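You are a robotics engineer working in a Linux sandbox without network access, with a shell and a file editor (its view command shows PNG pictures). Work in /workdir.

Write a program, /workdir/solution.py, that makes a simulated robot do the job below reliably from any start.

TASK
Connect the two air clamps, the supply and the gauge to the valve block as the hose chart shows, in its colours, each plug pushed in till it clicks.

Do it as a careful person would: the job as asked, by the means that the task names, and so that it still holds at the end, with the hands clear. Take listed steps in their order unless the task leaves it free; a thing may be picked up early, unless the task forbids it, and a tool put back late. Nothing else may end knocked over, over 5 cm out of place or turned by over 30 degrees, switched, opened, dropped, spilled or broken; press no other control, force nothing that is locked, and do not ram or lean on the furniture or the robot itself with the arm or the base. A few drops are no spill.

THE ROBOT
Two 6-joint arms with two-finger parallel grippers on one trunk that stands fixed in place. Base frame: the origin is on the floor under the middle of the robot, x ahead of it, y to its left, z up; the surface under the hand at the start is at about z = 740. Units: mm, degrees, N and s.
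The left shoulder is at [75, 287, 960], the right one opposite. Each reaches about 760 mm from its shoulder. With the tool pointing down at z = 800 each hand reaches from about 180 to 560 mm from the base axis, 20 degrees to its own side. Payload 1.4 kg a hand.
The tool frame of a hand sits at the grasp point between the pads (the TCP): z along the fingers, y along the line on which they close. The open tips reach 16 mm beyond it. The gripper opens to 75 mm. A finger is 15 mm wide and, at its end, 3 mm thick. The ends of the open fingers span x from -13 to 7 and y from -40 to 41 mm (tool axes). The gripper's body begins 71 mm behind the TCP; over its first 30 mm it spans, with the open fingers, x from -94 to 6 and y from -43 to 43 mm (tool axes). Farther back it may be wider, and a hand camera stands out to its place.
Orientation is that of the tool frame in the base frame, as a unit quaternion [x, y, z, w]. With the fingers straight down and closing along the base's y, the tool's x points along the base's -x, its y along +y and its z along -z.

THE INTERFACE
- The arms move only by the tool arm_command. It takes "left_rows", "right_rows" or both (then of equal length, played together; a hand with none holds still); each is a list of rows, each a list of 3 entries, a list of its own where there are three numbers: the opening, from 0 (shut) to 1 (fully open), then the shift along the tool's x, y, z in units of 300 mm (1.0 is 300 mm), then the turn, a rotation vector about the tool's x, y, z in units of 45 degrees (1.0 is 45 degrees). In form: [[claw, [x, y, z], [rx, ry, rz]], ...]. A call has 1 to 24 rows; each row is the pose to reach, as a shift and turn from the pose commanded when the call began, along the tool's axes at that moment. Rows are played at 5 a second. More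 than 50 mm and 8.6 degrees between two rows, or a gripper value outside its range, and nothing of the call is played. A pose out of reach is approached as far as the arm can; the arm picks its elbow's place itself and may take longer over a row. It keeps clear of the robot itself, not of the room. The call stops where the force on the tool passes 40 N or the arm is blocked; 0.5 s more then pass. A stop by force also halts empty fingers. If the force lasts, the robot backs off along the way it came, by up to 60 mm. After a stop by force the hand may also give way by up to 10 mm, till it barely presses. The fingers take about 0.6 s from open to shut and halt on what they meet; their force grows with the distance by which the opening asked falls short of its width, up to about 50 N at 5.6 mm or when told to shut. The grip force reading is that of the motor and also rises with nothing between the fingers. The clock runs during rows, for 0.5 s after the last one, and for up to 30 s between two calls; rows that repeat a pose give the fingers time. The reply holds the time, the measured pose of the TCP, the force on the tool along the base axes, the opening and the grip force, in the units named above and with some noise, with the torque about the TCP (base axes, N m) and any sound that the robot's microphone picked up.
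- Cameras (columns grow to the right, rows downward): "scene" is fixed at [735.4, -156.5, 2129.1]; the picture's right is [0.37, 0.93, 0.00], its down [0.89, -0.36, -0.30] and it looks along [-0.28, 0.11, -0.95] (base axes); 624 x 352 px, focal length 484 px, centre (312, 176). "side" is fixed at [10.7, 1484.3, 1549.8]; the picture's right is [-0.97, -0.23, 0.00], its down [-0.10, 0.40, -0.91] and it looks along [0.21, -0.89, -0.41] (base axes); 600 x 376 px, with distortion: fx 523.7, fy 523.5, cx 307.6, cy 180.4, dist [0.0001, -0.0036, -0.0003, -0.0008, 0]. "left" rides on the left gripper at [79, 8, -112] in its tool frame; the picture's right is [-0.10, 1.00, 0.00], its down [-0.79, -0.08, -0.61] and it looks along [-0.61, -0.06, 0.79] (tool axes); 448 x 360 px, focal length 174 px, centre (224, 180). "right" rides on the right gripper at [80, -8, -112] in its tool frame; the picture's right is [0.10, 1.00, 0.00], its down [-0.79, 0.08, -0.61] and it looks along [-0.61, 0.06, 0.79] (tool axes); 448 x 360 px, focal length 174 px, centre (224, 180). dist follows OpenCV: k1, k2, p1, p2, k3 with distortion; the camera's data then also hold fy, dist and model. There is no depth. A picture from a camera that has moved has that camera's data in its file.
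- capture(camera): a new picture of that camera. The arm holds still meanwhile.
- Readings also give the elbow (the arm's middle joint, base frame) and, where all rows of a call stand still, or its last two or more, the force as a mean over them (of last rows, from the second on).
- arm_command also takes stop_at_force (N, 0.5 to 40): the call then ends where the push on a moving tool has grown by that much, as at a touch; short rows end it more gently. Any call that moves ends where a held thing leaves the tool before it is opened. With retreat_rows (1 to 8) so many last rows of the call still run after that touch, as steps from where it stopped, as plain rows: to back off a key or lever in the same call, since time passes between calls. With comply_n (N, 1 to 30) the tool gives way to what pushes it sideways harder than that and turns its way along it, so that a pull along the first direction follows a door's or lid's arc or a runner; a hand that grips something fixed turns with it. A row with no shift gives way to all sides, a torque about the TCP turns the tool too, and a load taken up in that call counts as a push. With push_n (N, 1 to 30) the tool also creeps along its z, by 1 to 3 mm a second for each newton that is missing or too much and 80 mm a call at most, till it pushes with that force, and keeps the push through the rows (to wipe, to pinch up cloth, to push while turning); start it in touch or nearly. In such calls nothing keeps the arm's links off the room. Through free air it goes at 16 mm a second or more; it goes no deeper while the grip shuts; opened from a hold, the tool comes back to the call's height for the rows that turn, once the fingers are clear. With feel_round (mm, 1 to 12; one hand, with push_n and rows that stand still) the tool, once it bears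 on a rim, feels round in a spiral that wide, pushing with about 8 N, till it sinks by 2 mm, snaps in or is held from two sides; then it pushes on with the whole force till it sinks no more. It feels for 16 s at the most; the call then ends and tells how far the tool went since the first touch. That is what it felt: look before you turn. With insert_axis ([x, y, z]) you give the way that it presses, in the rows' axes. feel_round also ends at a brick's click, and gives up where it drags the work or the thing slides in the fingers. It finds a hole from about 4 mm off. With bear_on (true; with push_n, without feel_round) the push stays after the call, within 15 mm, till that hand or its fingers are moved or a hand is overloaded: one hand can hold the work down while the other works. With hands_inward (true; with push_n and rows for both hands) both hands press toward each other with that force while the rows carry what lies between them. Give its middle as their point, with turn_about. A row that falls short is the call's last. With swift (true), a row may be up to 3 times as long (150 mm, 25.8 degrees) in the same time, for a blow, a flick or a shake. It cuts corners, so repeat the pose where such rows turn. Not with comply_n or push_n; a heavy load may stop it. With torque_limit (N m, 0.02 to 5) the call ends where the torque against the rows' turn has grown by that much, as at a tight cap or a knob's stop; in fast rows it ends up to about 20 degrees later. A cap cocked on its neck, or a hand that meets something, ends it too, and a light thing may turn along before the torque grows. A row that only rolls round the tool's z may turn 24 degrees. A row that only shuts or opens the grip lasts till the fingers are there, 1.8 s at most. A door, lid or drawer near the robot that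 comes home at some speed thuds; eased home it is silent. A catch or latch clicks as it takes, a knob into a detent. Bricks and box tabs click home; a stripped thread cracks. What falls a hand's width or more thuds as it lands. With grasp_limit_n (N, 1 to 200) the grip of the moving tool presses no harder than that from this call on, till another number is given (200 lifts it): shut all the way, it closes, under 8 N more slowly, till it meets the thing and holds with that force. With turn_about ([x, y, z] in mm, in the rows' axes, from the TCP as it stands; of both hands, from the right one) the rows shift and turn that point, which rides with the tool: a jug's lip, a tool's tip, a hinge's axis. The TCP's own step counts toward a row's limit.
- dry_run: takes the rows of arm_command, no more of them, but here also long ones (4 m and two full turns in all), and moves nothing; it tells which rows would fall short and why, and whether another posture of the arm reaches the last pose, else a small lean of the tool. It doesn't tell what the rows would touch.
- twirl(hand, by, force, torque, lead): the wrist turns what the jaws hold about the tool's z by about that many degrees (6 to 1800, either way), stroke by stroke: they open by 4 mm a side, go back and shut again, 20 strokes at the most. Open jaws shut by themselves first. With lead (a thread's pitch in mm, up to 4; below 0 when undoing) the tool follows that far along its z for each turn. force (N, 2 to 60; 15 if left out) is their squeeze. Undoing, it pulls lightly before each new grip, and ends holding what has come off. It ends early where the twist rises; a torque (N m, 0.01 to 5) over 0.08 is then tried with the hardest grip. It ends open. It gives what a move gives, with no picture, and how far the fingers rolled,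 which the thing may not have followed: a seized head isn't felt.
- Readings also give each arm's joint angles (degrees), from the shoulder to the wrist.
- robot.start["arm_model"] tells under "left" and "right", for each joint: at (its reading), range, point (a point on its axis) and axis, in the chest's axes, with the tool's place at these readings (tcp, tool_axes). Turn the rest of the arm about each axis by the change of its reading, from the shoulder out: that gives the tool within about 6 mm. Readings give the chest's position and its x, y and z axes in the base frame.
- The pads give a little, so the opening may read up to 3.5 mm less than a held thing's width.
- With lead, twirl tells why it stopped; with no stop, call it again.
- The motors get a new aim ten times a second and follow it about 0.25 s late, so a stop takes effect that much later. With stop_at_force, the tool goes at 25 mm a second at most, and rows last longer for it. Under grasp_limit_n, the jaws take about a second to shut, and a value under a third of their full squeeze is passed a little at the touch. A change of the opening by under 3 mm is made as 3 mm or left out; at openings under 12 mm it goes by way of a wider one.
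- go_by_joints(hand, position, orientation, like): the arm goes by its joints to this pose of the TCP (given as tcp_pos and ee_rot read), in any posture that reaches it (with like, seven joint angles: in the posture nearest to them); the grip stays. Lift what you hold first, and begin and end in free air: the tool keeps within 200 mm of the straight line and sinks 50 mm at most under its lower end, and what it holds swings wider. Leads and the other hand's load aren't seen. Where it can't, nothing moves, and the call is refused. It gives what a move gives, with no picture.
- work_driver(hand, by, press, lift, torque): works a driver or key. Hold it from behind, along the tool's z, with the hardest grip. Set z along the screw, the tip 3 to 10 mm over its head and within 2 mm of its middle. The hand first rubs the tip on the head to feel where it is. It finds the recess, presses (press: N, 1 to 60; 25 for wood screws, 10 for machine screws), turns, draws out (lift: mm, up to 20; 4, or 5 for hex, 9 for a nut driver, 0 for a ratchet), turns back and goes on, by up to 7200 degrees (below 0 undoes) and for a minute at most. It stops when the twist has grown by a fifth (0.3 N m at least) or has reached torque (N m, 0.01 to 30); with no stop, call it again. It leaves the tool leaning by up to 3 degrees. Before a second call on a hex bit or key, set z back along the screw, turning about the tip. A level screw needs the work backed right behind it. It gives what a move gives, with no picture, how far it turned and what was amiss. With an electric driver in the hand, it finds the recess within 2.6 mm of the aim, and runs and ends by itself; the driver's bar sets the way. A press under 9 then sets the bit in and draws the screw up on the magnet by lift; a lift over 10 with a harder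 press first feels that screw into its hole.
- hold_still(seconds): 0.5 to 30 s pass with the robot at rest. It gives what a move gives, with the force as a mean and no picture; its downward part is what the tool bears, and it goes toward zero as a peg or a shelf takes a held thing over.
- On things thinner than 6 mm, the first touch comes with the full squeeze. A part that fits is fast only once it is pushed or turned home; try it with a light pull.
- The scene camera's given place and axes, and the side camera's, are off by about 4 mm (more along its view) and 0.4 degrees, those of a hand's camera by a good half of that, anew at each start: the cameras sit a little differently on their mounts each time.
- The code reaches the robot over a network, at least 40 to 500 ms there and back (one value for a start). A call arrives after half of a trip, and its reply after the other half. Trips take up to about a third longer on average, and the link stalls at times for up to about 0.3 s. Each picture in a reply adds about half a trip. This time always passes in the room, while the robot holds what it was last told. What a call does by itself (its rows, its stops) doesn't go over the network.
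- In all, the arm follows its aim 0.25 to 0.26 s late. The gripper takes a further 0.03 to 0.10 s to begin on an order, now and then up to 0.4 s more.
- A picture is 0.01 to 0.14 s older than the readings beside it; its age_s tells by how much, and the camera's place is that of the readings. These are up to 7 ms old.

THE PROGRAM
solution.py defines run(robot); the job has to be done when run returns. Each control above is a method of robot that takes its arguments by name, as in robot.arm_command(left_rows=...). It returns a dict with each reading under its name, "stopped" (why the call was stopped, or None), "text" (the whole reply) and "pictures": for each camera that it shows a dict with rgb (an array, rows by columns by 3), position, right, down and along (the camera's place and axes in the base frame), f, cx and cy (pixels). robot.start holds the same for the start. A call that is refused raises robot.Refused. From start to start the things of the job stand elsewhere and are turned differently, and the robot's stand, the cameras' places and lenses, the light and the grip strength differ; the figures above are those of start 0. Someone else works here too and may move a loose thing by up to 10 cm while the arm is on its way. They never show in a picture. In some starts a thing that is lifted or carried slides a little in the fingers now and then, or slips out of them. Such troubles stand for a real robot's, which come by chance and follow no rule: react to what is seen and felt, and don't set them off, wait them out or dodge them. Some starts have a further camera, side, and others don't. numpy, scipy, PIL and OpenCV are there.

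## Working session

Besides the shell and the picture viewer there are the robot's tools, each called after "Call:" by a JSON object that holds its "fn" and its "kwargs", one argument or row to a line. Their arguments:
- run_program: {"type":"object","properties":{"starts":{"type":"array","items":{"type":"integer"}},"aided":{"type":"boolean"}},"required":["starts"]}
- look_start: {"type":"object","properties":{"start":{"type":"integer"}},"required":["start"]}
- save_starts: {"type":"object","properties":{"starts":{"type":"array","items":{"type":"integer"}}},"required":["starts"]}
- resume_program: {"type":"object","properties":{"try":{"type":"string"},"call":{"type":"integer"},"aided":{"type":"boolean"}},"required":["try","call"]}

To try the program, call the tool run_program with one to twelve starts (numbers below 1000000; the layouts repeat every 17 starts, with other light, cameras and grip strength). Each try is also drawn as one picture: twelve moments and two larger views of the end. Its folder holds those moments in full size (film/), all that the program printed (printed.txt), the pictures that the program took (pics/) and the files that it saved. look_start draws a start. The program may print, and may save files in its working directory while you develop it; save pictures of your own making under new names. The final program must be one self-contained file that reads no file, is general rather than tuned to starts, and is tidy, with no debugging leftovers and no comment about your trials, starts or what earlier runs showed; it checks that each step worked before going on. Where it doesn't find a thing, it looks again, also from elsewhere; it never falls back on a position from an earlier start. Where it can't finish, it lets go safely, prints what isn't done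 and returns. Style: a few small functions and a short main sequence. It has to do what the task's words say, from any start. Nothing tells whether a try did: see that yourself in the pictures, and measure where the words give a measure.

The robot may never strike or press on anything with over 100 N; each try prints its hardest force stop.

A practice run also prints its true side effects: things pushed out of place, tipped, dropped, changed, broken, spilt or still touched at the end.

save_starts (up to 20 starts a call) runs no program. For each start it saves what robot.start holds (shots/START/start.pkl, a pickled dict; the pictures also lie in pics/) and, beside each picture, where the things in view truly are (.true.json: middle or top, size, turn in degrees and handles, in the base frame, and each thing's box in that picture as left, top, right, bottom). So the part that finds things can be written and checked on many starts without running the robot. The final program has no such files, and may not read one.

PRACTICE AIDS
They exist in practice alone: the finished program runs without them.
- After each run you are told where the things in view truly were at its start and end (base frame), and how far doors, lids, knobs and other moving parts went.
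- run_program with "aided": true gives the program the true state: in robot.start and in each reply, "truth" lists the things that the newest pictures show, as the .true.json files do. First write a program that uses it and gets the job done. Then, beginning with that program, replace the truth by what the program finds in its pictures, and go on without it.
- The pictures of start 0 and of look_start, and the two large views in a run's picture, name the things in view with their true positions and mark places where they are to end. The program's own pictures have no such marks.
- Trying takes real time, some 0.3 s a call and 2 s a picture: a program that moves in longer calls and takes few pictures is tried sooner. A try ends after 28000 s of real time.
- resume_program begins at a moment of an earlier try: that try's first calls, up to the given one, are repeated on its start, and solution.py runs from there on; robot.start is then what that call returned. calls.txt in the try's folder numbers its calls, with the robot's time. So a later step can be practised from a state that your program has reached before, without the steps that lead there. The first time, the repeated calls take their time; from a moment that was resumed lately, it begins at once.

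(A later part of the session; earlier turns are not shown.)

```bash
cd /workdir; cat solution.py | sed -n 621,1200p
```

```text
def pair_up(view, ends, complete):
    """The pairs of ends that clearly belong to one hose each."""
    links = link_costs(view, ends) - (28 if complete else 16)
    pairs = [pair for pair in itertools.combinations(range(len(ends)), 2) if links[pair] < 0]
    choices = [(), *zip(pairs), *(two for two in itertools.combinations(pairs, 2) if not set(two[0]) & set(two[1]))]
    costs = np.array([sum(links[pair] for pair in choice) for choice in choices])
    likely = [set(choice) for choice, cost in zip(choices, costs) if cost < costs.min() + 4]
    return [(ends[i], ends[j]) for i, j in set.intersection(*likely)]


def assign_ports(views, colour, filled):
    """The loose plugs of one colour; those whose hose can be followed get their mate and their port."""
    routes = [ports for c, *ports in CHART if c == colour and not filled.issuperset(ports)]
    ends = [seated(port) for route in routes for port in route if port in filled]
    loose = loose_plugs(views, colour, filled)[:2 * len(routes) + 1 - len(ends)] if routes else []
    ends += loose
    if len(routes) == 1 and len(ends) == 2 and loose:
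        hoses = [ends]
    else:
        hoses = pair_up(views[0], ends, len(ends) >= 2 * len(routes)) if loose else []
    fresh = [route for route in routes if filled.isdisjoint(route)]
    middle = np.mean([plug.centre[1] for plug in loose]) if len(loose) > 2 else 0
    for one, other in hoses:
        one.mate, other.mate = other, one
        if one.port is not None and other.port is None:
            other.port = OTHER_END[one.port]
        elif one.port is None and fresh:
            on_left = one.centre[1] + other.centre[1] > 2 * middle
            swap = (other.centre - one.centre) @ (one.axes[:, 1] + other.axes[:, 1]) > 0
            one.port, other.port = fresh.pop(0 if on_left else -1)[::-1 if swap else 1]
    return loose


def stiff_parts(ports):
    """Points along the plugs fitted at these ports."""
    return np.reshape([seated(port).at(np.arange(-28, 15, 7)) for port in ports], (-1, 3))


def hanging(port):
    """Where the first half of a hose will hang that is fitted at this port and at its other end."""
    across, angles = SPAN[port] / 2, np.linspace(0, np.pi / 2, 30)
    deep = np.sqrt(2 * (HOSE_LENGTH / np.pi) ** 2 - across ** 2)
    return seated(port).at(-FERRULE - deep * np.sin(angles), across * (1 - np.cos(angles)), -12 * angles ** 2)


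def laid(plug, x, y, mate_y):
    """The plug at this place on the table, turned outwards the more the wider its hose is spread."""
    yaw = np.sign(y - mate_y) * np.clip(abs(y - mate_y) / 2 - 55, 0, 50)
    return replace(plug, centre=np.array([x, y, REST_Z]), axes=turn(yaw * UP))


def spread(plug):
    """How far a plug lies from the port of its mate, towards its own."""
    return (PORT_Y[OTHER_END[plug.port]] - plug.centre[1]) * np.sign(SPAN[plug.port])


def dragged(plug):
    """Roughly where a plug will lie once its mate is fitted: a narrow hose springs open, a wide one is drawn along."""
    spreads, x, mate_y = [100, 115, 160, 245, 280], max(plug.centre[0], -125), PORT_Y[OTHER_END[plug.port]]
    x = np.interp(spread(plug), spreads, [-35, x, x, x, -100])
    apart = np.interp(spread(plug), spreads, [105, 155, 160, 240, 190])
    return laid(plug, x, mate_y - np.sign(SPAN[plug.port]) * apart, mate_y)


def off_plug(plug, points, shifts):
    """The points' places along and beside a plug that is shifted so, and where the fingers pass their heights."""
    local = (points - plug.centre - shifts[..., None, :]) @ turn(plug.yaw * UP)
    return local[..., 0], abs(local[..., 1]), -8 - np.tan(np.radians(TILT)) * (points[:, 2] - plug.centre[2])


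def cramp(plug, points, room, shifts=np.zeros(3)):
    """How much the points (0 to 1) are in the way of fingers that take this plug and need so much room to each side."""
    along, beside, fingers = off_plug(plug, points, shifts)
    return (np.clip((22 - abs(along - fingers)) / 10, 0, 1) * np.clip((room - beside) / 12, 0, 1)).max(-1, initial=0)


def trapped(plug, port):
    """Whether a plug lies within the loop of the hose at that port, and would have to wind round it to get out."""
    here, home = (np.array([plug.centre[1], PORT_Y[plug.port]]) - PORT_Y[port]) / SPAN[port]
    return 0 < here < 1 and not 0 < home < 1


def burden(plug, above, shifts=np.zeros(3)):
    """How badly a plug is buried under what is above: points of fitted plugs, points of raised hoses, new loops."""
    if plug.raised:
        return np.zeros(shifts.shape[:-1])
    stiff, hoses, loops = above
    caught = plug.port is not None and any(trapped(plug, port) for port in loops)
    return cramp(plug, stiff, 44, shifts) + cramp(plug, hoses, 32, shifts) + 1.5 * caught


def second_burden(plug, above):
    """How badly a plug will be buried, or pushed forward under the ports, if its mate is fitted first."""
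    later = burden(dragged(plug), above, np.outer([-14, 0, 14], LEFT)).mean()
    return later + 0.4 * burden(plug, above) + np.clip((145 - spread(plug)) / 60, 0, 3)


class Scene:
    """What one survey shows: loose plugs, plugs lodged in a bore that have not clicked, and raised hoses."""

    def __init__(self, views, latched, missed):
        self.lodged = [plug for port in range(len(PORTS)) if port not in latched and (plug := in_bore(views, port))]
        filled = latched | {plug.port for plug in self.lodged}
        self.views, self.filled, self.missed = views, filled, missed
        colours = sorted(set(COLOUR.values()))
        self.covers = [np.max([cover(view, colour) for colour in colours], axis=0) for view in views]
        self.plugs = [plug for colour in colours for plug in assign_ports(views, colour, filled)]
        halves = [trace_half(views[0], cover(views[0], COLOUR[port]), seated(port), beam=100)[0][0] for port in filled]
        self.hoses = np.concatenate([stiff_parts(filled), *halves])

    def above(self, ports=frozenset()):
        """The fitted plugs, the raised hoses and the new loops once these ports are filled as well."""
        filled = self.filled | ports
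        return (stiff_parts(filled), np.concatenate([self.hoses, *map(hanging, ports)]),
                [port for port in ports if OTHER_END[port] in filled])

    def misses(self, plug, along):
        return sum(norm(spot - plug.at(along)) < 12 for spot in self.missed)

    def effort(self, plug, along=0):
        """How hard it is to take a plug so far along its axis: what is above, beside and before it, and past misses."""
        misses, shift = self.misses(plug, along), along * plug.axes[:, 0]
        if plug.raised:
            return 0.7 * misses
        feet = plug.at(*grid(np.arange(-14, 7, 3) + along, [-16, -14, -12, 12, 14, 16], [-3]).T)
        slants = [abs((view.place - plug.centre) @ plug.axes[:, 1]) / (view.place[2] - TABLE_Z)
                  + norm(view.place - plug.centre) / 500 - 3 * in_sight(view, feet).mean() for view in self.views]
        k = np.argmin(slants)
        beside = np.mean(sample(self.covers[k], self.views[k].project(feet)) > 0.5)
        pinned = (norm(self.hoses - plug.at(along - 8), axis=1) < 18).any()
        roots = cramp(plug, stiff_parts(self.filled) - 14 * AHEAD, 26, shift)
        walled = np.clip((plug.at(along - 8)[0] + 30) / 8, roots, 1)
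        return burden(plug, self.above(), shift) + beside + 1.5 * pinned + 3 * walled + 0.7 * misses

    def trouble(self, plug, above):
        """How hard it will be to fit a plug's hose, begun at the better end, under what is above.

        A hose that lies crosswise swings round as its first end is fitted, and throws the other end under the ports.
        """
        if plug.port is None or plug.mate.port in self.filled:
            return burden(plug, above)
        orders = [ends for ends in ((plug, plug.mate), (plug.mate, plug)) if STAGE[ends[0].port] <= STAGE[ends[1].port]]
        swing = np.clip((min(abs(plug.yaw), abs(plug.mate.yaw)) - 65) / 15, 0, 3)
        return swing + min(burden(first, above) + second_burden(second, above) for first, second in orders)

    def harm(self, plug, coming):
        """By how much filling these ports adds to a plug's trouble."""
        return self.trouble(plug, self.above(coming)) - self.trouble(plug, self.above())

    def cost(self, plug):
        """How hard it is to fit this plug next, and its mate afterwards."""
        return self.effort(plug) + (0 if plug.mate.port in self.filled else second_burden(plug.mate, self.above()))

    def way_out(self, plug, along=0):
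        """The shift that takes fingers and plug from under the raised hoses and the ports, best towards its port."""
        shifts = grid(np.arange(-75, 46, 5), np.arange(-48, 49, 3), [0])
        ahead, beside, fingers = off_plug(plug, self.hoses, shifts)
        fingers = fingers + along
        room = np.minimum(np.hypot(np.maximum(abs(ahead - fingers) - 9, 0), np.maximum(beside - 5, 0)) - 17,
                          np.hypot(ahead - np.clip(ahead, fingers, NOSE), beside) - 16).min(1, initial=0)
        homeward = 0 if plug.port is None else np.sign(PORT_Y[plug.port] - plug.centre[1])
        return shifts[np.argmin(norm(shifts, axis=1) - 0.3 * homeward * shifts[:, 1] - 4 * room
                                + 4 * np.maximum(plug.at(NOSE)[0] + shifts[:, 0] + 30, 0))]

    def moves(self, plug, coming):
        """Places to lay a plug down before the coming ports are filled, each with what that gains, the best first."""
        own, start = 0 if plug.port is None else SPAN[plug.port], plug.centre[1]
        sooner = coming.union(*STAGES[:STAGE.get(plug.port, 0)])
        above = self.above(sooner - self.filled - {plug.port, OTHER_END.get(plug.port)})
        others = np.reshape([other.at(np.arange(-25, 30, 10)) for other in self.plugs if other is not plug], (-1, 3))
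        trouble, moves = self.trouble(plug, above), []
        for x, y in grid([-110, -80], start + np.r_[-150:-23:6, 24:151:6]):
            spot = laid(plug, x, y, plug.mate.centre[1] if own else y)
            along, beside, _ = off_plug(spot, others, np.zeros(3))
            cost = (self.trouble(spot, above) + cramp(spot, self.hoses, 36) + abs(y - start) / 600 + (x < -100) / 10
                    + 2 * (np.clip((34 - beside) / 10, 0, 1) * (abs(along) < 38)).max(initial=0)
                    + 0.45 * sum(min(y, start) < PORT_Y[port] < max(y, start) for port in self.filled))
            if own:
                apart = (plug.mate.centre[1] - y) * np.sign(own)
                cost += abs(apart - np.clip(apart, 150 if plug.mate.port in self.filled else 60, 215)) / 30
                cost += max(-np.sign(PORT_Y[plug.port]) * y, 0) / 150
            moves.append((trouble - cost, spot))
        return sorted(moves, key=lambda move: -move[0])


# Doing the job

def park(arm):
    """Takes the hand clear of the work, by way of a higher place if something stops it."""
    rest = np.array([230, arm.sign * 400, 980]) - np.r_[arm.row.state[:2], 0], tool_axes(0, 0)
    if not arm.move(rest) and not arm.move((arm.pose()[0] + 50 * UP, rest[1]), rest):
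        print(f"The {arm.side} hand did not get to its resting place.")


def find_row(arm):
    """Looks for the row of ports, then at it from several sides to learn the arm's errors. Tells if it found it."""
    lookouts = ((330, 60, 900, 40), (360, 160, 900, 35), (340, -20, 880, 40), (400, 60, 920, 30), (320, 110, 930, 35),
                (380, 20, 880, 35), (390, 120, 880, 35))
    for x, y, z, tilt in lookouts:
        arm.move((np.array([x, arm.sign * y, z]) - np.r_[arm.row.state[:2], 0], tool_axes(0, tilt)))
        arm.look()
        if arm.oriented:
            for x, y, z, yaw, tilt in ((-80, 70, 830, 0, 35), (-90, 180, 830, 25, 25), (-110, 330, 850, -25, 30)):
                arm.move((np.array([x, arm.sign * y, z]), tool_axes(arm.sign * yaw, tilt)))
                arm.look()
            break
    park(arm)
    return arm.oriented


def survey(arm, again, missed):
    """A far view and two near ones of this arm's side, from elsewhere when it looks again.

    A port whose bore shows with no plug in it counts as empty again.
    """
    views, shift = [], np.array([[0, 0], [-25, -65], [15, 65]][again % 3])
    for x, y, z in ((-200, 150, 950), (-80, 320, 860), (-80, 110, 860)):
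        place = np.r_[(shift + [x, y]) * [1, arm.sign], z]
        arm.move((place, tool_axes(0, 0)))
        if arm.angles[3] > WRIST_BEND:
            arm.move((place - 12 * AHEAD, tool_axes(0, 10)))
        views.append(arm.look())
    arm.row.filled -= {port for view in views for port in view.ports if not in_bore(views, port)}
    return Scene(views, arm.row.filled, missed)


def grasp_pose(plug, along=0, tilt=TILT):
    """The fingertips beside the back of the sleeve, or so far along the plug's axis from there."""
    R = tool_axes(plug.yaw, tilt)
    pinch = plug.at(along - 8) + along / 8 * UP
    return np.r_[pinch[:2], max(pinch[2] - 2, REST_Z)] - 11.5 * R[:, 2], R


def clears_units(p, R):
    """Whether the gripper's body stays before the units or over them."""
    x, y, z = (p + grid([-94], [-43, 0, 43], [-71]) @ R.T).T
    return all((x < 12) | (z > np.where(abs(y) > 300, 885, 856)))


def lean_for(arm, plug, along=0, tilts=(TILT, TILT + 8, TILT - 8, 10, 0, 45)):
    """The first of these tilts at which the hand gets at a plug, or None."""
    for tilt in tilts:
        p, R = grasp_pose(plug, along, tilt)
        margins = [-20, 0, 56], [-12, 0, -3], [8, -12 * arm.sign, -6]
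        if clears_units(p, R) and arm.reaches(*((p + margin, R) for margin in margins)):
            return tilt


def port_tilts(arm, port):
    """The tool's tilts for pushing a plug into a port, the best first. A greater one spares a stretched arm."""
    stretched = not arm.reaches((seated(port).at(50) + GRIP, tool_axes(0, TILT)))
    return (TILT + 8, TILT) if stretched else (TILT, TILT + 8, TILT - 8)


def steer(arm, p, R, lean, weights):
    """Aims beyond a pose to get the hand there against hoses and friction, as long as that helps. Returns that lean."""
    worst = 20
    for _ in range(3):
        miss = (p - arm.pose()[0]) * weights
        if not 3 < norm(miss) < worst or norm(lean + miss) > 24:
            break
        arm.glide([p + lean, p + lean + miss, p + lean + miss], (2, 7), R, (0.7, 0.2))
        lean, worst = lean + miss, 0.85 * norm(miss)
    return lean


def straddle(arm, p, R, above, aside):
    """Comes down aside with shut fingers, slides over the plug, which nudges raised hoses away, opens and goes down."""
    low = p + 0.42 * above
    arm.glide([p + above, p + above + aside, low + aside, low], (3, 4, 6) if aside.any() else (0, 4, 0), R, (0.8, 0.6))
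    arm.gap = OPEN_GAP
    arm.glide([low, low], [9], R, (0.7, 0.1))
    lean = steer(arm, low, R, np.zeros(3), [1, 1, 0.5])
    arm.glide([low + lean, p + lean, p + lean], (8, 3), R, (0.7, 0.3))
    return steer(arm, p, R, lean, [0.7, 0.6, 1])


def pick(arm, scene, plug, along, tilt):
    """Takes a plug, presses it flat on the table if its hose props it up, and draws it out from under what is above.

    Tells whether the fingers hold something of the right width.
    """
    p, R = grasp_pose(plug, along, tilt)
    above, arm.gap = turn(plug.yaw * UP) @ [-13, 0, 54], SHUT_GAP
    arm.move((np.r_[(p + above)[:2], 860], R), (p + above + 8 * UP, R))
    arm.wobble(p + above, R)
    deeper = 4 * min(scene.misses(plug, along), 2) if plug.raised and plug not in scene.lodged else 0
    plug = find_hose([arm.look()], plug, along, 8) if along < -FERRULE else find_again(arm.look(), plug)
    if plug is None:
        return False
    (p, R), out = grasp_pose(plug, along, tilt), 0 * UP if plug.raised else scene.way_out(plug, along)
    p = p - deeper * UP
    lean = straddle(arm, p, R, above, out * (cramp(plug, scene.hoses, 25, along * plug.axes[:, 0]) > 0.1))
    if any(abs((arm.pose()[0] - p) @ turn(plug.yaw * UP)) > [8, 12, 7]):
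        return False
    flat = np.r_[p[:2], REST_Z - 11.5 * R[2, 2]]
    if along == 0 and p[2] > flat[2] + 1.5 and not plug.raised:
        arm.grip(LIGHT_GAP)
        arm.glide([p + lean, flat + lean, flat + lean], (8, 3), R)
        steer(arm, flat, R, lean, [0, 0, 1])
        p = flat
    arm.grip(SHUT_GAP)
    thinnest = 11.5 if along == 0 else 3.2
    return thinnest < arm.width < 15.5 and arm.move((p + out + 6 * UP, R), stride=12) and arm.width > thinnest


def carry(arm, goal, height, axes):
    """Lifts the held plug so high and brings the hand down on the goal."""
    p, R = arm.pose()
    way = (np.r_[p[:2], max(height, p[2])], R), (np.r_[min(goal[0], -85), goal[1], height], axes), (goal, axes)
    for k in range(len(way)):
        if arm.move(*way[k:], stride=20):
            break


def passes_fitted(arm, y):
    """Whether a fitted hose is in the hand's way to this y."""
    low, high = sorted((arm.pose()[0][1], y))
    return any(low - 25 < PORT_Y[port] < high + 25 for port in arm.row.filled)


def let_go(arm):
    """Opens the fingers, backs them out along their length and lifts the hand."""
    arm.grip(OPEN_GAP)
    p, R = arm.pose()
    clear = p - 45 * R[:, 2]
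    clear[0] = max(clear[0], min(p[0], -145))
    arm.move((clear, R), (np.r_[clear[:2], 870], R))


def held_plug(view, colour, tilt):
    """A plug that was taken at this tilt, in the tool's frame, if it sits well and no other hose is caught with it."""
    p, R = view.tool
    axes = R @ tool_axes(0, tilt).T
    guess = Plug(colour, p + 11.5 * R[:, 2] + 8 * axes[:, 0], axes)
    sleeve = view.project(guess.at(*grid(np.arange(-10, 11, 5), [-4, 0, 4], [6]).T))
    if any(sample(cover(view, other), sleeve).mean() > 0.25 for other in set(COLOUR.values()) - {colour, "white"}):
        return None
    plug = max((fit_plug([view], guess, np.array([4, 3.5, 1.5, 8, 1.5]), start=start) for start in (0, 7, -7)),
               key=lambda plug: plug.score)
    slid = (plug.centre - guess.centre) @ plug.axes[:, 0]
    if view.gap < 11 or plug.score < 0.3 or not -7 < slid < 12 or norm(turn_of(plug.axes @ axes.T)) > 14:
        return None
    return Plug(colour, (plug.centre - p) @ R, R.T @ plug.axes)


def before(arm, port):
    """The place of the plug's nose from which the hand's camera sees the bore over it, between the fingers."""
    return PORTS[port] + [-24, 3 * arm.sign, -7]


def line_up(arm, port, tilt):
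    """Brings the held plug level before the port. Returns its nose in the tool's frame and the tool's axes, or None."""
    R = tool_axes(0, tilt)
    nose = (NOSE * AHEAD - GRIP) @ R
    for aside in (0, 0, 4, -4):
        goal = before(arm, port) + aside * LEFT
        arm.wobble(goal + [-11, 0, 4.5] - R @ nose, R)
        arm.creep(nose, goal)
        view = arm.look()
        held = held_plug(view, COLOUR[port], tilt)
        if held is None:
            return None
        nose, level = held.at(NOSE), turn(AHEAD * -np.degrees(np.arcsin(held.axes[1, 2]))) @ held.axes.T
        if norm(turn_of(level @ R.T)) > 4:
            R = level
        elif port in view.ports or len(view.ports) > 2:
            break
    return nose, R


def touch(arm, nose, mouth):
    """Creeps ahead till the nose meets the port, and returns its place, or None if something holds it back before.

    A nose that is late is farther back on the camera's line of sight than it seemed, hence higher, so the way sinks.
    """
    def creep(depth, rise):
        arm.creep(nose, mouth + [depth, 0, rise])
        p, R = arm.pose()
        return p + R @ nose - mouth - [depth, 0, rise]

    creep(-13, -3)
    if not any(norm(creep(-5 + k, -0.3) * [0.5, 1, 1]) < 2.2 + k for k in range(3)):
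        return None
    for depth, rise in ((9, -1), (16, -3.5), (23, -6)):
        x, y, z = creep(depth, rise) + [depth, 0, rise]
        if x < depth - 2:
            break
    return mouth + [x, y, max(z, -0.42 * x - 1)]


def press(arm, place, R, force):
    """Pushes the plug ahead with this force and eases off. Returns how far the hand has gone from the place."""
    ramp = np.linspace(0, force, 2 + force // 4)[1:]
    forces = np.r_[1, 2, ramp, [force] * 3, ramp[-2::-1], 0]
    offsets = arm.dither(len(forces), 0.45)
    offsets[:2] = 0
    arm.strain([place + 4 * AHEAD] * len(forces), R, offsets, forces)
    return arm.pose()[0] - place


def holds(arm, R, force):
    """Pulls at the plug with this force and withdraws the hand. Tells whether the bore held it back."""
    start, rows = arm.pose()[0], np.arange(11)
    way = np.outer(np.interp(rows, [5, 10], [0, 30]), AHEAD)
    forces = np.interp(rows, [0, 3, 5, 8], [0, force, force, 0])
    through = arm.strain(start - way, R, arm.dither(len(rows), 0.6), -forces)
    arm.aim = arm.reading
    return through and arm.width > 11 and arm.pose()[0][0] > start[0] - 14


def push_home(arm, port, R):
    """Pushes a plug that is in its bore till it clicks, gripping anew for each push. Tells whether it is latched."""
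    for force in (35, 35, 37):
        press(arm, arm.pose()[0], R, force)
        if arm.clicked:
            return True
        arm.grip(OPEN_GAP - 3)
        R = tool_axes(0, port_tilts(arm, port)[0])
        arm.wobble(seated(port).at(-6, 0, -3) + GRIP, R)
        arm.grip(SHUT_GAP)
        if arm.width < 11:
            return False
    return holds(arm, R, 12)


def insert(arm, port, tilt):
    """Feels for the bore with the held plug and pushes it home. Tells whether it is latched."""
    for aside, up in ((0, 0.8), (0, 2.3), (2.2, 1.5), (-2.2, 1.5), (0, 4), (0, -1.5)):
        lined = line_up(arm, port, tilt) if arm.width > 11 else None
        place = touch(arm, lined[0], PORTS[port] + [0, aside, up]) if lined else None
        if place is None:
            break
        (nose, R), arm.clicked = lined, False
        went = press(arm, place - R @ nose, R, 13)
        entered = 1.5 < went[0] < 13 and norm(went[1:]) < 6
        if arm.clicked or (entered or holds(arm, R, 1)) and push_home(arm, port, R):
            return True
    return False


def bring(arm, scene, plug, R):
    """Carries the held plug to the place before its port, over the hoses that are fitted."""
    waiting = Plug(plug.colour, before(arm, plug.port) - (NOSE + 11) * AHEAD + 4 * UP, np.eye(3))
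    goal = waiting.centre + GRIP + scene.way_out(waiting)
    over = passes_fitted(arm, goal[1])
    if over and plug.mate.port not in scene.filled and plug.yaw * np.sign(plug.centre[1] - goal[1]) > 20:
        arm.move((arm.pose()[0] + 5 * UP, R))
    carry(arm, goal, goal[2] + 42 * over, R)


def lay_down(arm, spot, along, tilt):
    """Carries the held plug to a spot on the table."""
    goal, R = grasp_pose(spot, along, tilt)
    carry(arm, goal - 2 * UP, 832 if passes_fitted(arm, goal[1]) else goal[2] + 25, R)


def connect(arm, scene, plug, tilt):
    """Takes a plug to its port and pushes it home, or else lays it down before the port."""
    R, arm.clicked = tool_axes(0, tilt), False
    if pick(arm, scene, plug, 0, tilt):
        if plug not in scene.lodged:
            bring(arm, scene, plug, R)
        if plug in scene.lodged and push_home(arm, plug.port, R) or insert(arm, plug.port, tilt):
            arm.row.filled.add(plug.port)
        elif arm.width > 11:
            lay_down(arm, laid(plug, -80, PORT_Y[plug.port], plug.mate.centre[1]), 0, tilt)
    else:
        scene.missed.append(plug.at(0))
    let_go(arm)


def shift(arm, scene, plug, moves):
    """Makes the first of the moves that the arm reaches, taking the plug or its hose wherever that is easiest."""
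    handles = [(find_hose(scene.views, plug, along, -along // 5), along) for along in (-42, -64, -86, -108)]
    handles = [(plug, 0), (plug, -20)] + [handle for handle in handles if handle[0]]
    handles.sort(key=lambda handle: scene.effort(*handle) - handle[1] / 120)
    plug, along = next((handle for handle in handles if lean_for(arm, *handle) is not None), handles[0])
    tilt = lean_for(arm, plug, along)
    spot = next((spot for _, spot in moves[:30] if lean_for(arm, spot, tilts=[TILT])), None)
    if spot and tilt is not None and pick(arm, scene, plug, along, tilt):
        lay_down(arm, spot, along, tilt)
    else:
        scene.missed.append(plug.at(along))
    let_go(arm)


def reseat(arm, scene, ports):
    """Pushes home a plug that is lodged in one of these ports. Tells whether there is one."""
    plug = next((plug for plug in scene.lodged if plug.port in ports), None)
    if plug:
        connect(arm, scene, plug, port_tilts(arm, plug.port)[0])
    return plug is not None


def within_reach(arm, plug):
    """Whether the hand gets at the plug or at the hose just behind it."""
    return any(lean_for(arm, plug, along) is not None for along in (0, -42))


def step(arm, scene, ports, shifts):
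    """Fits a plug to one of these ports, or first moves what would make trouble. Tells whether it found work."""
    plugs = sorted((plug for plug in scene.plugs if plug.port in ports), key=scene.cost)
    plug = next((plug for plug in plugs if within_reach(arm, plug)), None)
    if plug is None:
        return False
    tilt, ends = lean_for(arm, plug, tilts=port_tilts(arm, plug.port)), (plug, plug.mate)
    coming = ports & {plug.port, plug.mate.port}
    stuck = tilt is None or scene.effort(plug) > 2.3 + 0.7 * shifts[plug.port]
    movers = [plug] if stuck else [other for other in scene.plugs if (
        plug.mate.port not in scene.filled if other in ends else scene.harm(other, coming) > 0.4)]
    moves = {other: scene.moves(other, coming) for other in movers if within_reach(arm, other)}
    gains = {other: moves[other][0][0] - scene.effort(other) for other in moves}
    mover = max(gains, key=gains.get, default=None)
    if stuck or mover and gains[mover] > 0.35 + 0.1 * shifts[plug.port] ** 2:
        shift(arm, scene, mover, moves[mover])
        shifts[plug.port] += 1
    else:
        connect(arm, scene, plug, tilt)
    return True


def untangle(arm, scene, ports):
    """Draws the outermost plug whose hose could not be followed farther out. Tells whether there is one."""
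    strays = [plug for plug in scene.plugs if plug.port is None and plug.colour in map(COLOUR.get, ports)]
    for plug in sorted(strays, key=lambda plug: scene.effort(plug) - arm.sign * plug.centre[1] / 50):
        if within_reach(arm, plug):
            outwards = [move for move in scene.moves(plug, set()) if arm.sign * (move[1].centre - plug.centre)[1] > 50]
            shift(arm, scene, plug, outwards)
            return True
    return False


def serve(arm, ports, missed, shifts):
    """Fills these ports stage by stage as far as this arm can. Tells whether any was empty."""
    again, idle = 0, 0
    for count in range(STEPS):
        scene = survey(arm, again, missed)
        empty = ports - arm.row.filled
        if not empty or idle > 3:
            return count > 0
        due = empty if idle > 2 else empty & STAGES[min(map(STAGE.get, empty))]
        busy = reseat(arm, scene, empty) or step(arm, scene, due, shifts) or idle == 2 and untangle(arm, scene, due)
        idle = 0 if busy else idle + 1
        again = again + 1 if empty.isdisjoint(arm.row.filled) else 0
    return True


def work(left, right):
    """Each arm fills its half of the row, then both help where they reach, till a last look finds all ports filled."""
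    row, missed, shifts = left.row, [], np.zeros(len(PORTS))
    serve(right, STAGES[0], missed, shifts)
    park(right)
    for k, arm in enumerate([left, right] * ROUNDS):
        mine = (arm.sign * PORT_Y > 0) | (k > 1) & (arm.sign * (PORT_Y + row.state[1]) > -80)
        busy = serve(arm, set(np.nonzero(mine)[0].tolist()), missed, shifts)
        park(arm)
        if not busy and len(row.filled) == len(PORTS):
            return


def run(robot):
    row = Row()
    arms = [Arm(robot, side, row) for side in ("left", "right")]
    try:
        park(arms[1])
        if all([find_row(arm) for arm in arms]):
            work(*arms)
    except (robot.Refused, ValueError) as trouble:
        print("Stopped:", trouble)
        for arm in arms:
            let_go(arm)
    for port in sorted(set(range(len(PORTS))) - row.filled):
        print(f"Not done: no {COLOUR[port]} plug has clicked into {PORT_NAMES[port]}.")
```

```bash
cd /workdir; sed -n 305,335p solution.py; cat > m85.py <<'E'
import sys,glob
from PIL import Image, ImageDraw
run=sys.argv[1]; cols=int(sys.argv[2]); sc=float(sys.argv[3]); ns=sys.argv[4:]
ims=[]
for n in ns:
    f=glob.glob(f'runs/{run}/pics/{int(n):03d}_*.png')[0]
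    im=Image.open(f).convert('RGB'); im=im.resize((int(im.width*sc),int(im.height*sc)),Image.LANCZOS)
    ImageDraw.Draw(im).text((4,4),f.split('/')[-1],fill=(255,255,0)); ims.append(im)
w,h=ims[0].size; rows=(len(ims)+cols-1)//cols
M=Image.new('RGB',(w*cols,h*rows))
for k,im in enumerate(ims): M.paste(im,(k%cols*w,k//cols*h))
M.save('v.png')
E
python m85.py 060_start85 4 0.9 104 108 138 173 205 238 270 297 322 358 362 366; sed -n 270,362p runs/060_start85/calls.txt | cut -c1-200 | head -100
```

```text
        levers = J[:3] + np.radians(np.cross(J[3:].T, self.reading[1] @ tip)).T
        steps = np.linalg.solve(levers, turn(self.row.state[2] * UP) @ (goal - p - R @ tip))
        sides = np.where(abs(steps) > [0.12, 0.3, 0.3], np.sign(steps), self.sides)
        idle = self.BACKLASH * (sides - self.sides) * [0.5, 0, 0]
        ramp = np.outer([0.25, 0.5, 0.75, 1, 1], steps * (steps * sides > 0))
        offsets = self.FRICTION * (sides - self.sides) + idle + ramp
        self.row.state[self.own][9:12] -= J[:3] @ idle
        self.sides = sides
        self.play([self.bent(self.aim, np.r_[offset, 0, 0, 0]) for offset in offsets], 49)

    def dither(self, count, swings):
        """Joint offsets that swing to loosen the friction (1 is wide, 0 narrow) and hardly move the tool aside."""
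        signs, rows = grid([1], *[[1, -1]] * 5), np.arange(count)
        signs = signs[norm(signs * self.WIDE @ self.jacobian[1:3].T, axis=1).argmin()]
        sides = (-1) ** (rows // 2) * (rows < count - 1)
        return sides[:, None] * signs * (self.NARROW + np.multiply.outer(swings, self.WIDE - self.NARROW))

    def glide(self, places, counts, R, swings=(0.8, 0.3)):
        """Goes from place to place in so many rows each with a dying wobble, so that friction holds no joint back."""
        path = np.concatenate([np.linspace(p, q, n + 1)[1:] for p, q, n in zip(places, places[1:], counts)])
        dying = np.interp(np.arange(len(path)) // 2, [0, (len(path) - 3) / 2], swings)
        self.strain(path, R, self.dither(len(path), dying))

    def wobble(self, p, R):
        """Settles at a pose. Later moves count from where the tool has come to rest, which makes up for its sag."""
        self.glide([p, p], [19], R, (1, 0))
        self.sides = np.zeros(3)
        if norm(self.aim[0] - self.reading[0]) < 22:
            self.aim = self.reading

    def grip(self, gap):
270 401.4 s arm_command
271 405.8 s arm_command
272 405.8 s capture
273 407.5 s arm_command
274 409.9 s arm_command
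275 412.6 s arm_command
276 414.4 s arm_command
277 416.2 s arm_command
278 418.9 s arm_command
279 420.1 s arm_command
280 421.5 s arm_command
281 423.3 s arm_command
282 423.4 s capture
283 425.6 s arm_command
284 425.6 s capture
285 427.7 s arm_command
286 427.7 s capture
287 429.9 s dry_run
288 429.9 s dry_run
289 430.0 s dry_run
290 430.0 s dry_run
291 430.1 s dry_run
292 432.8 s arm_command
293 437.1 s arm_command
294 437.2 s capture
295 438.9 s arm_command
296 441.2 s arm_command
297 444.0 s arm_command
298 445.0 s arm_command
299 447.8 s arm_command
300 450.1 s arm_command
301 451.1 s arm_command
302 452.1 s arm_command
303 454.4 s arm_command
304 459.0 s arm_command
305 463.4 s arm_command
306 465.0 s arm_command
307 465.0 s capture
308 466.9 s arm_command
309 468.5 s arm_command
310 470.0 s arm_command
311 473.2 s arm_command
312 476.5 s arm_command
313 478.0 s arm_command
314 479.4 s arm_command
315 481.1 s arm_command
316 481.2 s capture
317 483.4 s arm_command
318 483.5 s capture
319 485.5 s arm_command
320 485.6 s capture
321 489.0 s arm_command
322 489.1 s capture
323 491.3 s arm_command
324 491.4 s capture
325 493.4 s arm_command
326 493.5 s capture
327 497.7 s arm_command
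328 497.7 s capture
329 500.0 s arm_command
330 500.1 s capture
331 502.1 s arm_command
332 502.2 s capture
333 505.7 s arm_command
334 505.8 s capture
335 508.2 s arm_command
336 508.2 s capture
337 510.3 s arm_command
338 510.4 s capture
339 513.8 s arm_command
340 513.9 s capture
341 516.3 s arm_command
342 516.3 s capture
343 518.4 s arm_command
344 518.5 s capture
345 523.6 s arm_command
346 525.6 s arm_command
347 525.7 s capture
348 527.9 s arm_command
349 527.9 s capture
350 530.0 s arm_command
351 530.0 s capture
352 533.3 s dry_run
353 533.4 s dry_run
354 533.4 s dry_run
355 535.6 s arm_command
356 539.9 s arm_command
357 540.0 s capture
358 541.7 s arm_command
359 544.1 s arm_command
360 546.9 s arm_command
361 549.2 s arm_command
362 550.4 s arm_command
```

View /workdir/v.png

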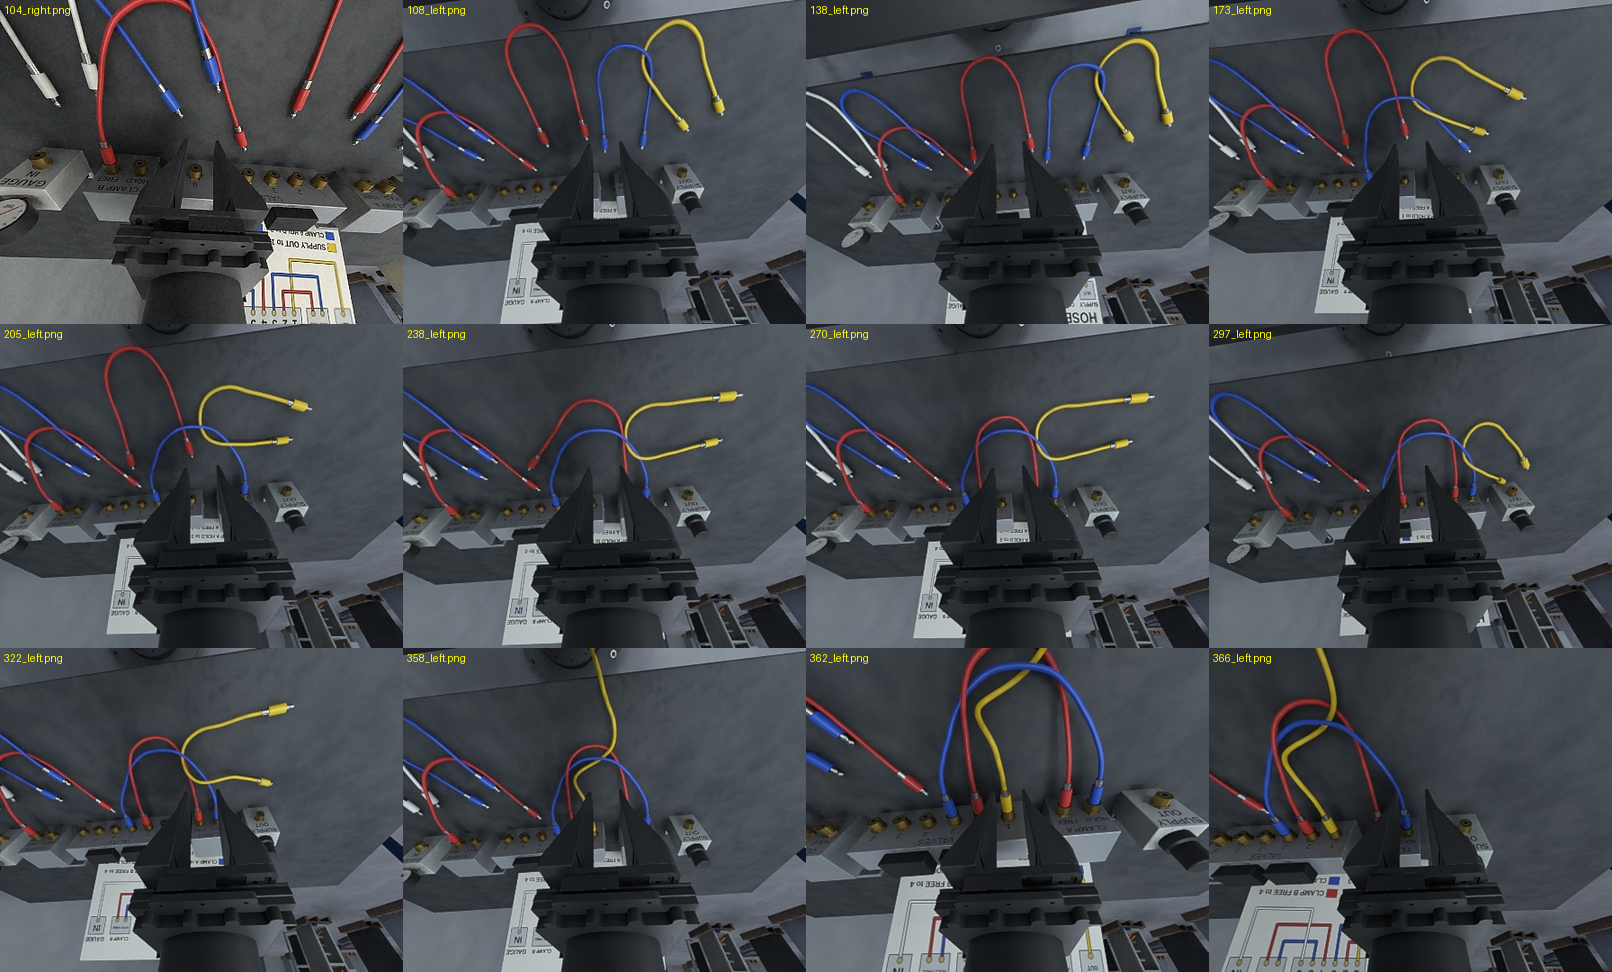

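```bash
cd /workdir; python m85.py 060_start85 4 0.9 273 275 286 297 299 301 311 322 324 326 334 348; cat src/dbg.py; cat mk.sh
```

```text
import pickle as _pk, time as _tm, sys as _sys, traceback as _tb
np.set_printoptions(suppress=True,precision=1,linewidth=170,floatmode='fixed',sign=' ')
LOG=[];EV=[];TAG=[''];TRUTH=[None];CALLS=[0];ARMS={}
class _Counting:
    def __init__(s,r): s._r=r;s.start=r.start;s.Refused=r.Refused
    def __getattr__(s,n):
        f=getattr(s._r,n)
        def g(**k):
            r=f(**k);CALLS[0]+=1
            x=[l for l in r['text'].split('\n') if 'out of reach' in l or not l.startswith(('left','right','clock','chest','stops so','taken'))] if n!='dry_run' else []
            if x: P('   !',[y.replace('; the commanded pose is now the measured one','').replace('stopped in ','')[:130] for y in x])
            return r
        return g
_F=open('dbg.txt','w');_print=print
def print(*a,**k): _print(*a,file=_F,flush=True)
def P(*a): print(f'[{CALLS[0]}]',*a)
def _look(self):
    r=self.robot.capture(camera=self.side);picture=r['pictures'][self.side];TRUTH[0]=r.get('truth')
    v=self.register(picture)
    LOG.append(dict(pic=dict(picture,rgb=cv2.imencode('.png',picture['rgb'])[1]),side=self.side,place=v.place,axes=v.axes,tool=v.tool,gap=v.gap,seen=v.ports,angles=self.angles,reading=self.reading,state=self.row.state.copy(),cov=self.row.cov.copy(),filled=set(self.row.filled),tag=_sys._getframe(1).f_code.co_name,truth=TRUTH[0],call=CALLS[0]))
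    v.n=len(LOG)-1
    return v
Arm.look=_look
_init=Arm.__init__
def _i(self,*a): _init(self,*a);ARMS[self.side]=self
Arm.__init__=_i
SNAP={}
def snap():
    a=ARMS['left'];SNAP[CALLS[0]]=dict(state=a.row.state.copy(),cov=a.row.cov.copy(),filled=set(a.row.filled),arms={k:dict(aim=x.aim,gap=x.gap,looked=x.looked,oriented=x.oriented) for k,x in ARMS.items()})
def dump():
    _pk.dump(LOG,open('log.pkl','wb'));_pk.dump(SNAP,open('snap.pkl','wb'))
def rel(a):
    p,R=a.pose();k=abs(PORT_Y-p[1]).argmin();return f'{p-[0,PORT_Y[k],PORT_Z] if TAG[0]=="insert" else p} {turn_of(R@tool_axes(0,TILT).T)} w{a.width} t{a.reply["clock"]:.0f}'
def wrap(name,after,owner=None,before=None):
    f=getattr(owner,name) if owner else globals()[name]
    def g(*a,**k):
        if not owner and name in('pick','insert','survey','carry','let_go'): TAG[0]=name;snap()
        if before: before(*a,**k)
        r=f(*a,**k);after(r,*a,**k);return r
    setattr(owner,name,g) if owner else globals().__setitem__(name,g)
def ps(p): return f'{p.colour} {p.centre[:2].round().astype(int)} y{p.yaw:.0f} d{p.dip:.0f} s{p.score:.2f}'+(f' RAISED{p.centre[2]:.0f}' if p.raised else '')
LIMIT=[1800]
def _sv(r,arm,again,missed):
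    if arm.reply['clock']>LIMIT[0]: raise TimeoutError
    P('SURVEY',arm.side,'pic',len(LOG)-3,sorted(arm.row.filled),f't{arm.reply["clock"]:.0f}')
    for p in r.lodged: P('LODGED',p.port,p.centre-seated(p.port).centre,p.score)
    for p in sorted(r.plugs,key=lambda p:-p.centre[1]):
        if arm.sign*p.centre[1]>-160: print('       ',ps(p),'->',p.port,f'e{r.effort(p):.2f}','' if p.port is None else f'c{r.cost(p):.2f}')
wrap('survey',_sv)
wrap('connect',lambda *a:None,before=lambda arm,sc,p,t:P('CONNECT',ps(p),'->',p.port,'tilt',round(t)))
wrap('shift',lambda *a:None,before=lambda arm,sc,p,a:P('SHIFT',ps(p),'to',a and a[0][1].centre[:2].round().astype(int),a and round(a[0][1].yaw)))
wrap('find_again',lambda r,v,p:P('   again',ps(r) if r else None,'pic',len(LOG)-1))
wrap('find_hose',lambda r,v,p,a,k:len(v)==1 and P('   again',ps(r) if r else None,'hose',a,'pic',len(LOG)-1))
wrap('pick',lambda r,arm,sc,p,*a:P('  pick',a,r,rel(arm)))
wrap('straddle',lambda r,arm,p,R,ab,a:P('   aside',a,'lean',r) if a.any() or r.any() else 0)
wrap('way_out',lambda r,sc,p,al=0:r.any() and P('   out' if p.centre[2]<775 else '   lane',r),Scene)
wrap('carry',lambda r,arm,g,h,R:P('  carry',g,round(h),'err',arm.pose()[0]-g,'w',arm.width))
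wrap('let_go',lambda r,arm:None)
def _hp(r,v,c,t):
    T=tool_axes(0,TILT);P('  held',None if r is None else f'{T@r.centre} {turn_of(T@r.axes)}','w',v.gap,'ports',LOG[-1]['seen'],'pic',len(LOG)-1)
wrap('held_plug',_hp)
NOSE_T=[np.zeros(3)]
def _n(arm):
    p,R=arm.pose();n=p+R@NOSE_T[0];k=abs(PORT_Y-n[1]).argmin();return f'{n-PORTS[k]} {turn_of(R@tool_axes(0,TILT).T)}'
def _cr(r,arm,tip,goal):
    NOSE_T[0]=tip;p,R=arm.pose()
    if goal[0]>0: P('   touch',_n(arm),'prev',*EV[-2:])
    EV.append(p+R@tip-goal)
wrap('creep',_cr,Arm)
def _st(r,arm,p,R,s,f=0):
    if TAG[0]!='insert' or np.ndim(f)==0: P('   wob',len(p),arm.pose()[0]-p[-1],'F',np.array(arm.reply[arm.side+'_wrist_force']))
    else: P(f'   push {f[abs(f).argmax()]:.0f}',_n(arm))
wrap('strain',_st,Arm)
wrap('holds',lambda r,arm,R,f:P('   holds',f,r))
wrap('lay_down',lambda r,arm,s,al,t:TAG[0]=='carry' and P('  laid',ps(s)))
wrap('insert',lambda r,arm,port,t:P(' insert',port,r))
_lc=link_costs
def link_costs(v,pl):
    r=_lc(v,pl);print('      links',pl[0].colour,[f'P{p.port}' if p.port is not None else int(p.centre[1]) for p in pl],r[np.triu_indices(len(pl),1)]);return r
_run=run
def run(robot):
    print('wall',_tm.strftime('%H:%M:%S'))
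    try: main(_Counting(robot))
    except Exception: _tb.print_exc(file=_F)
    dump()
    _print('FILLED',len(ARMS['left'].row.filled))
    print('FILLED',sorted(ARMS['left'].row.filled),'cpu',round(_tm.process_time()),'wall',_tm.strftime('%H:%M:%S'))
main=_run
def restore(robot,run,call):
    S=_pk.load(open(__import__('glob').glob(f'/workdir/runs/{run}*/snap.pkl')[0],'rb'))[call];CALLS[0]=call
    row=Row();row.state,row.cov,row.filled=S['state'],S['cov'],S['filled']
    arms=[Arm(robot,s,row) for s in('left','right')] if 'left_joint angles' in robot.start else None
    for a in arms:
        a.__dict__.update(S['arms'][a.side])
    return arms
def truth_of(arm,colour,origin,port):
    r=arm.robot.capture(camera=arm.side);m=np.r_[origin,0]+PORTS[port]
    t=min((t for t in r['truth'] if t['name']==colour+' hose plug'),key=lambda t:norm(np.array(t['centre'])-m))
    LOG.append(dict(pic=r['pictures'][arm.side]))
    return f"TRUE nose {np.array(t['centre'])+[26,0,0]-m} yaw {t['yaw']+90} tilt {t['tilt']} pic {len(LOG)-1}"
#!/bin/bash
cd /workdir; cat $(for f in "$@"; do echo src/$f.py; done) > solution.py; python3 -m py_compile solution.py
```

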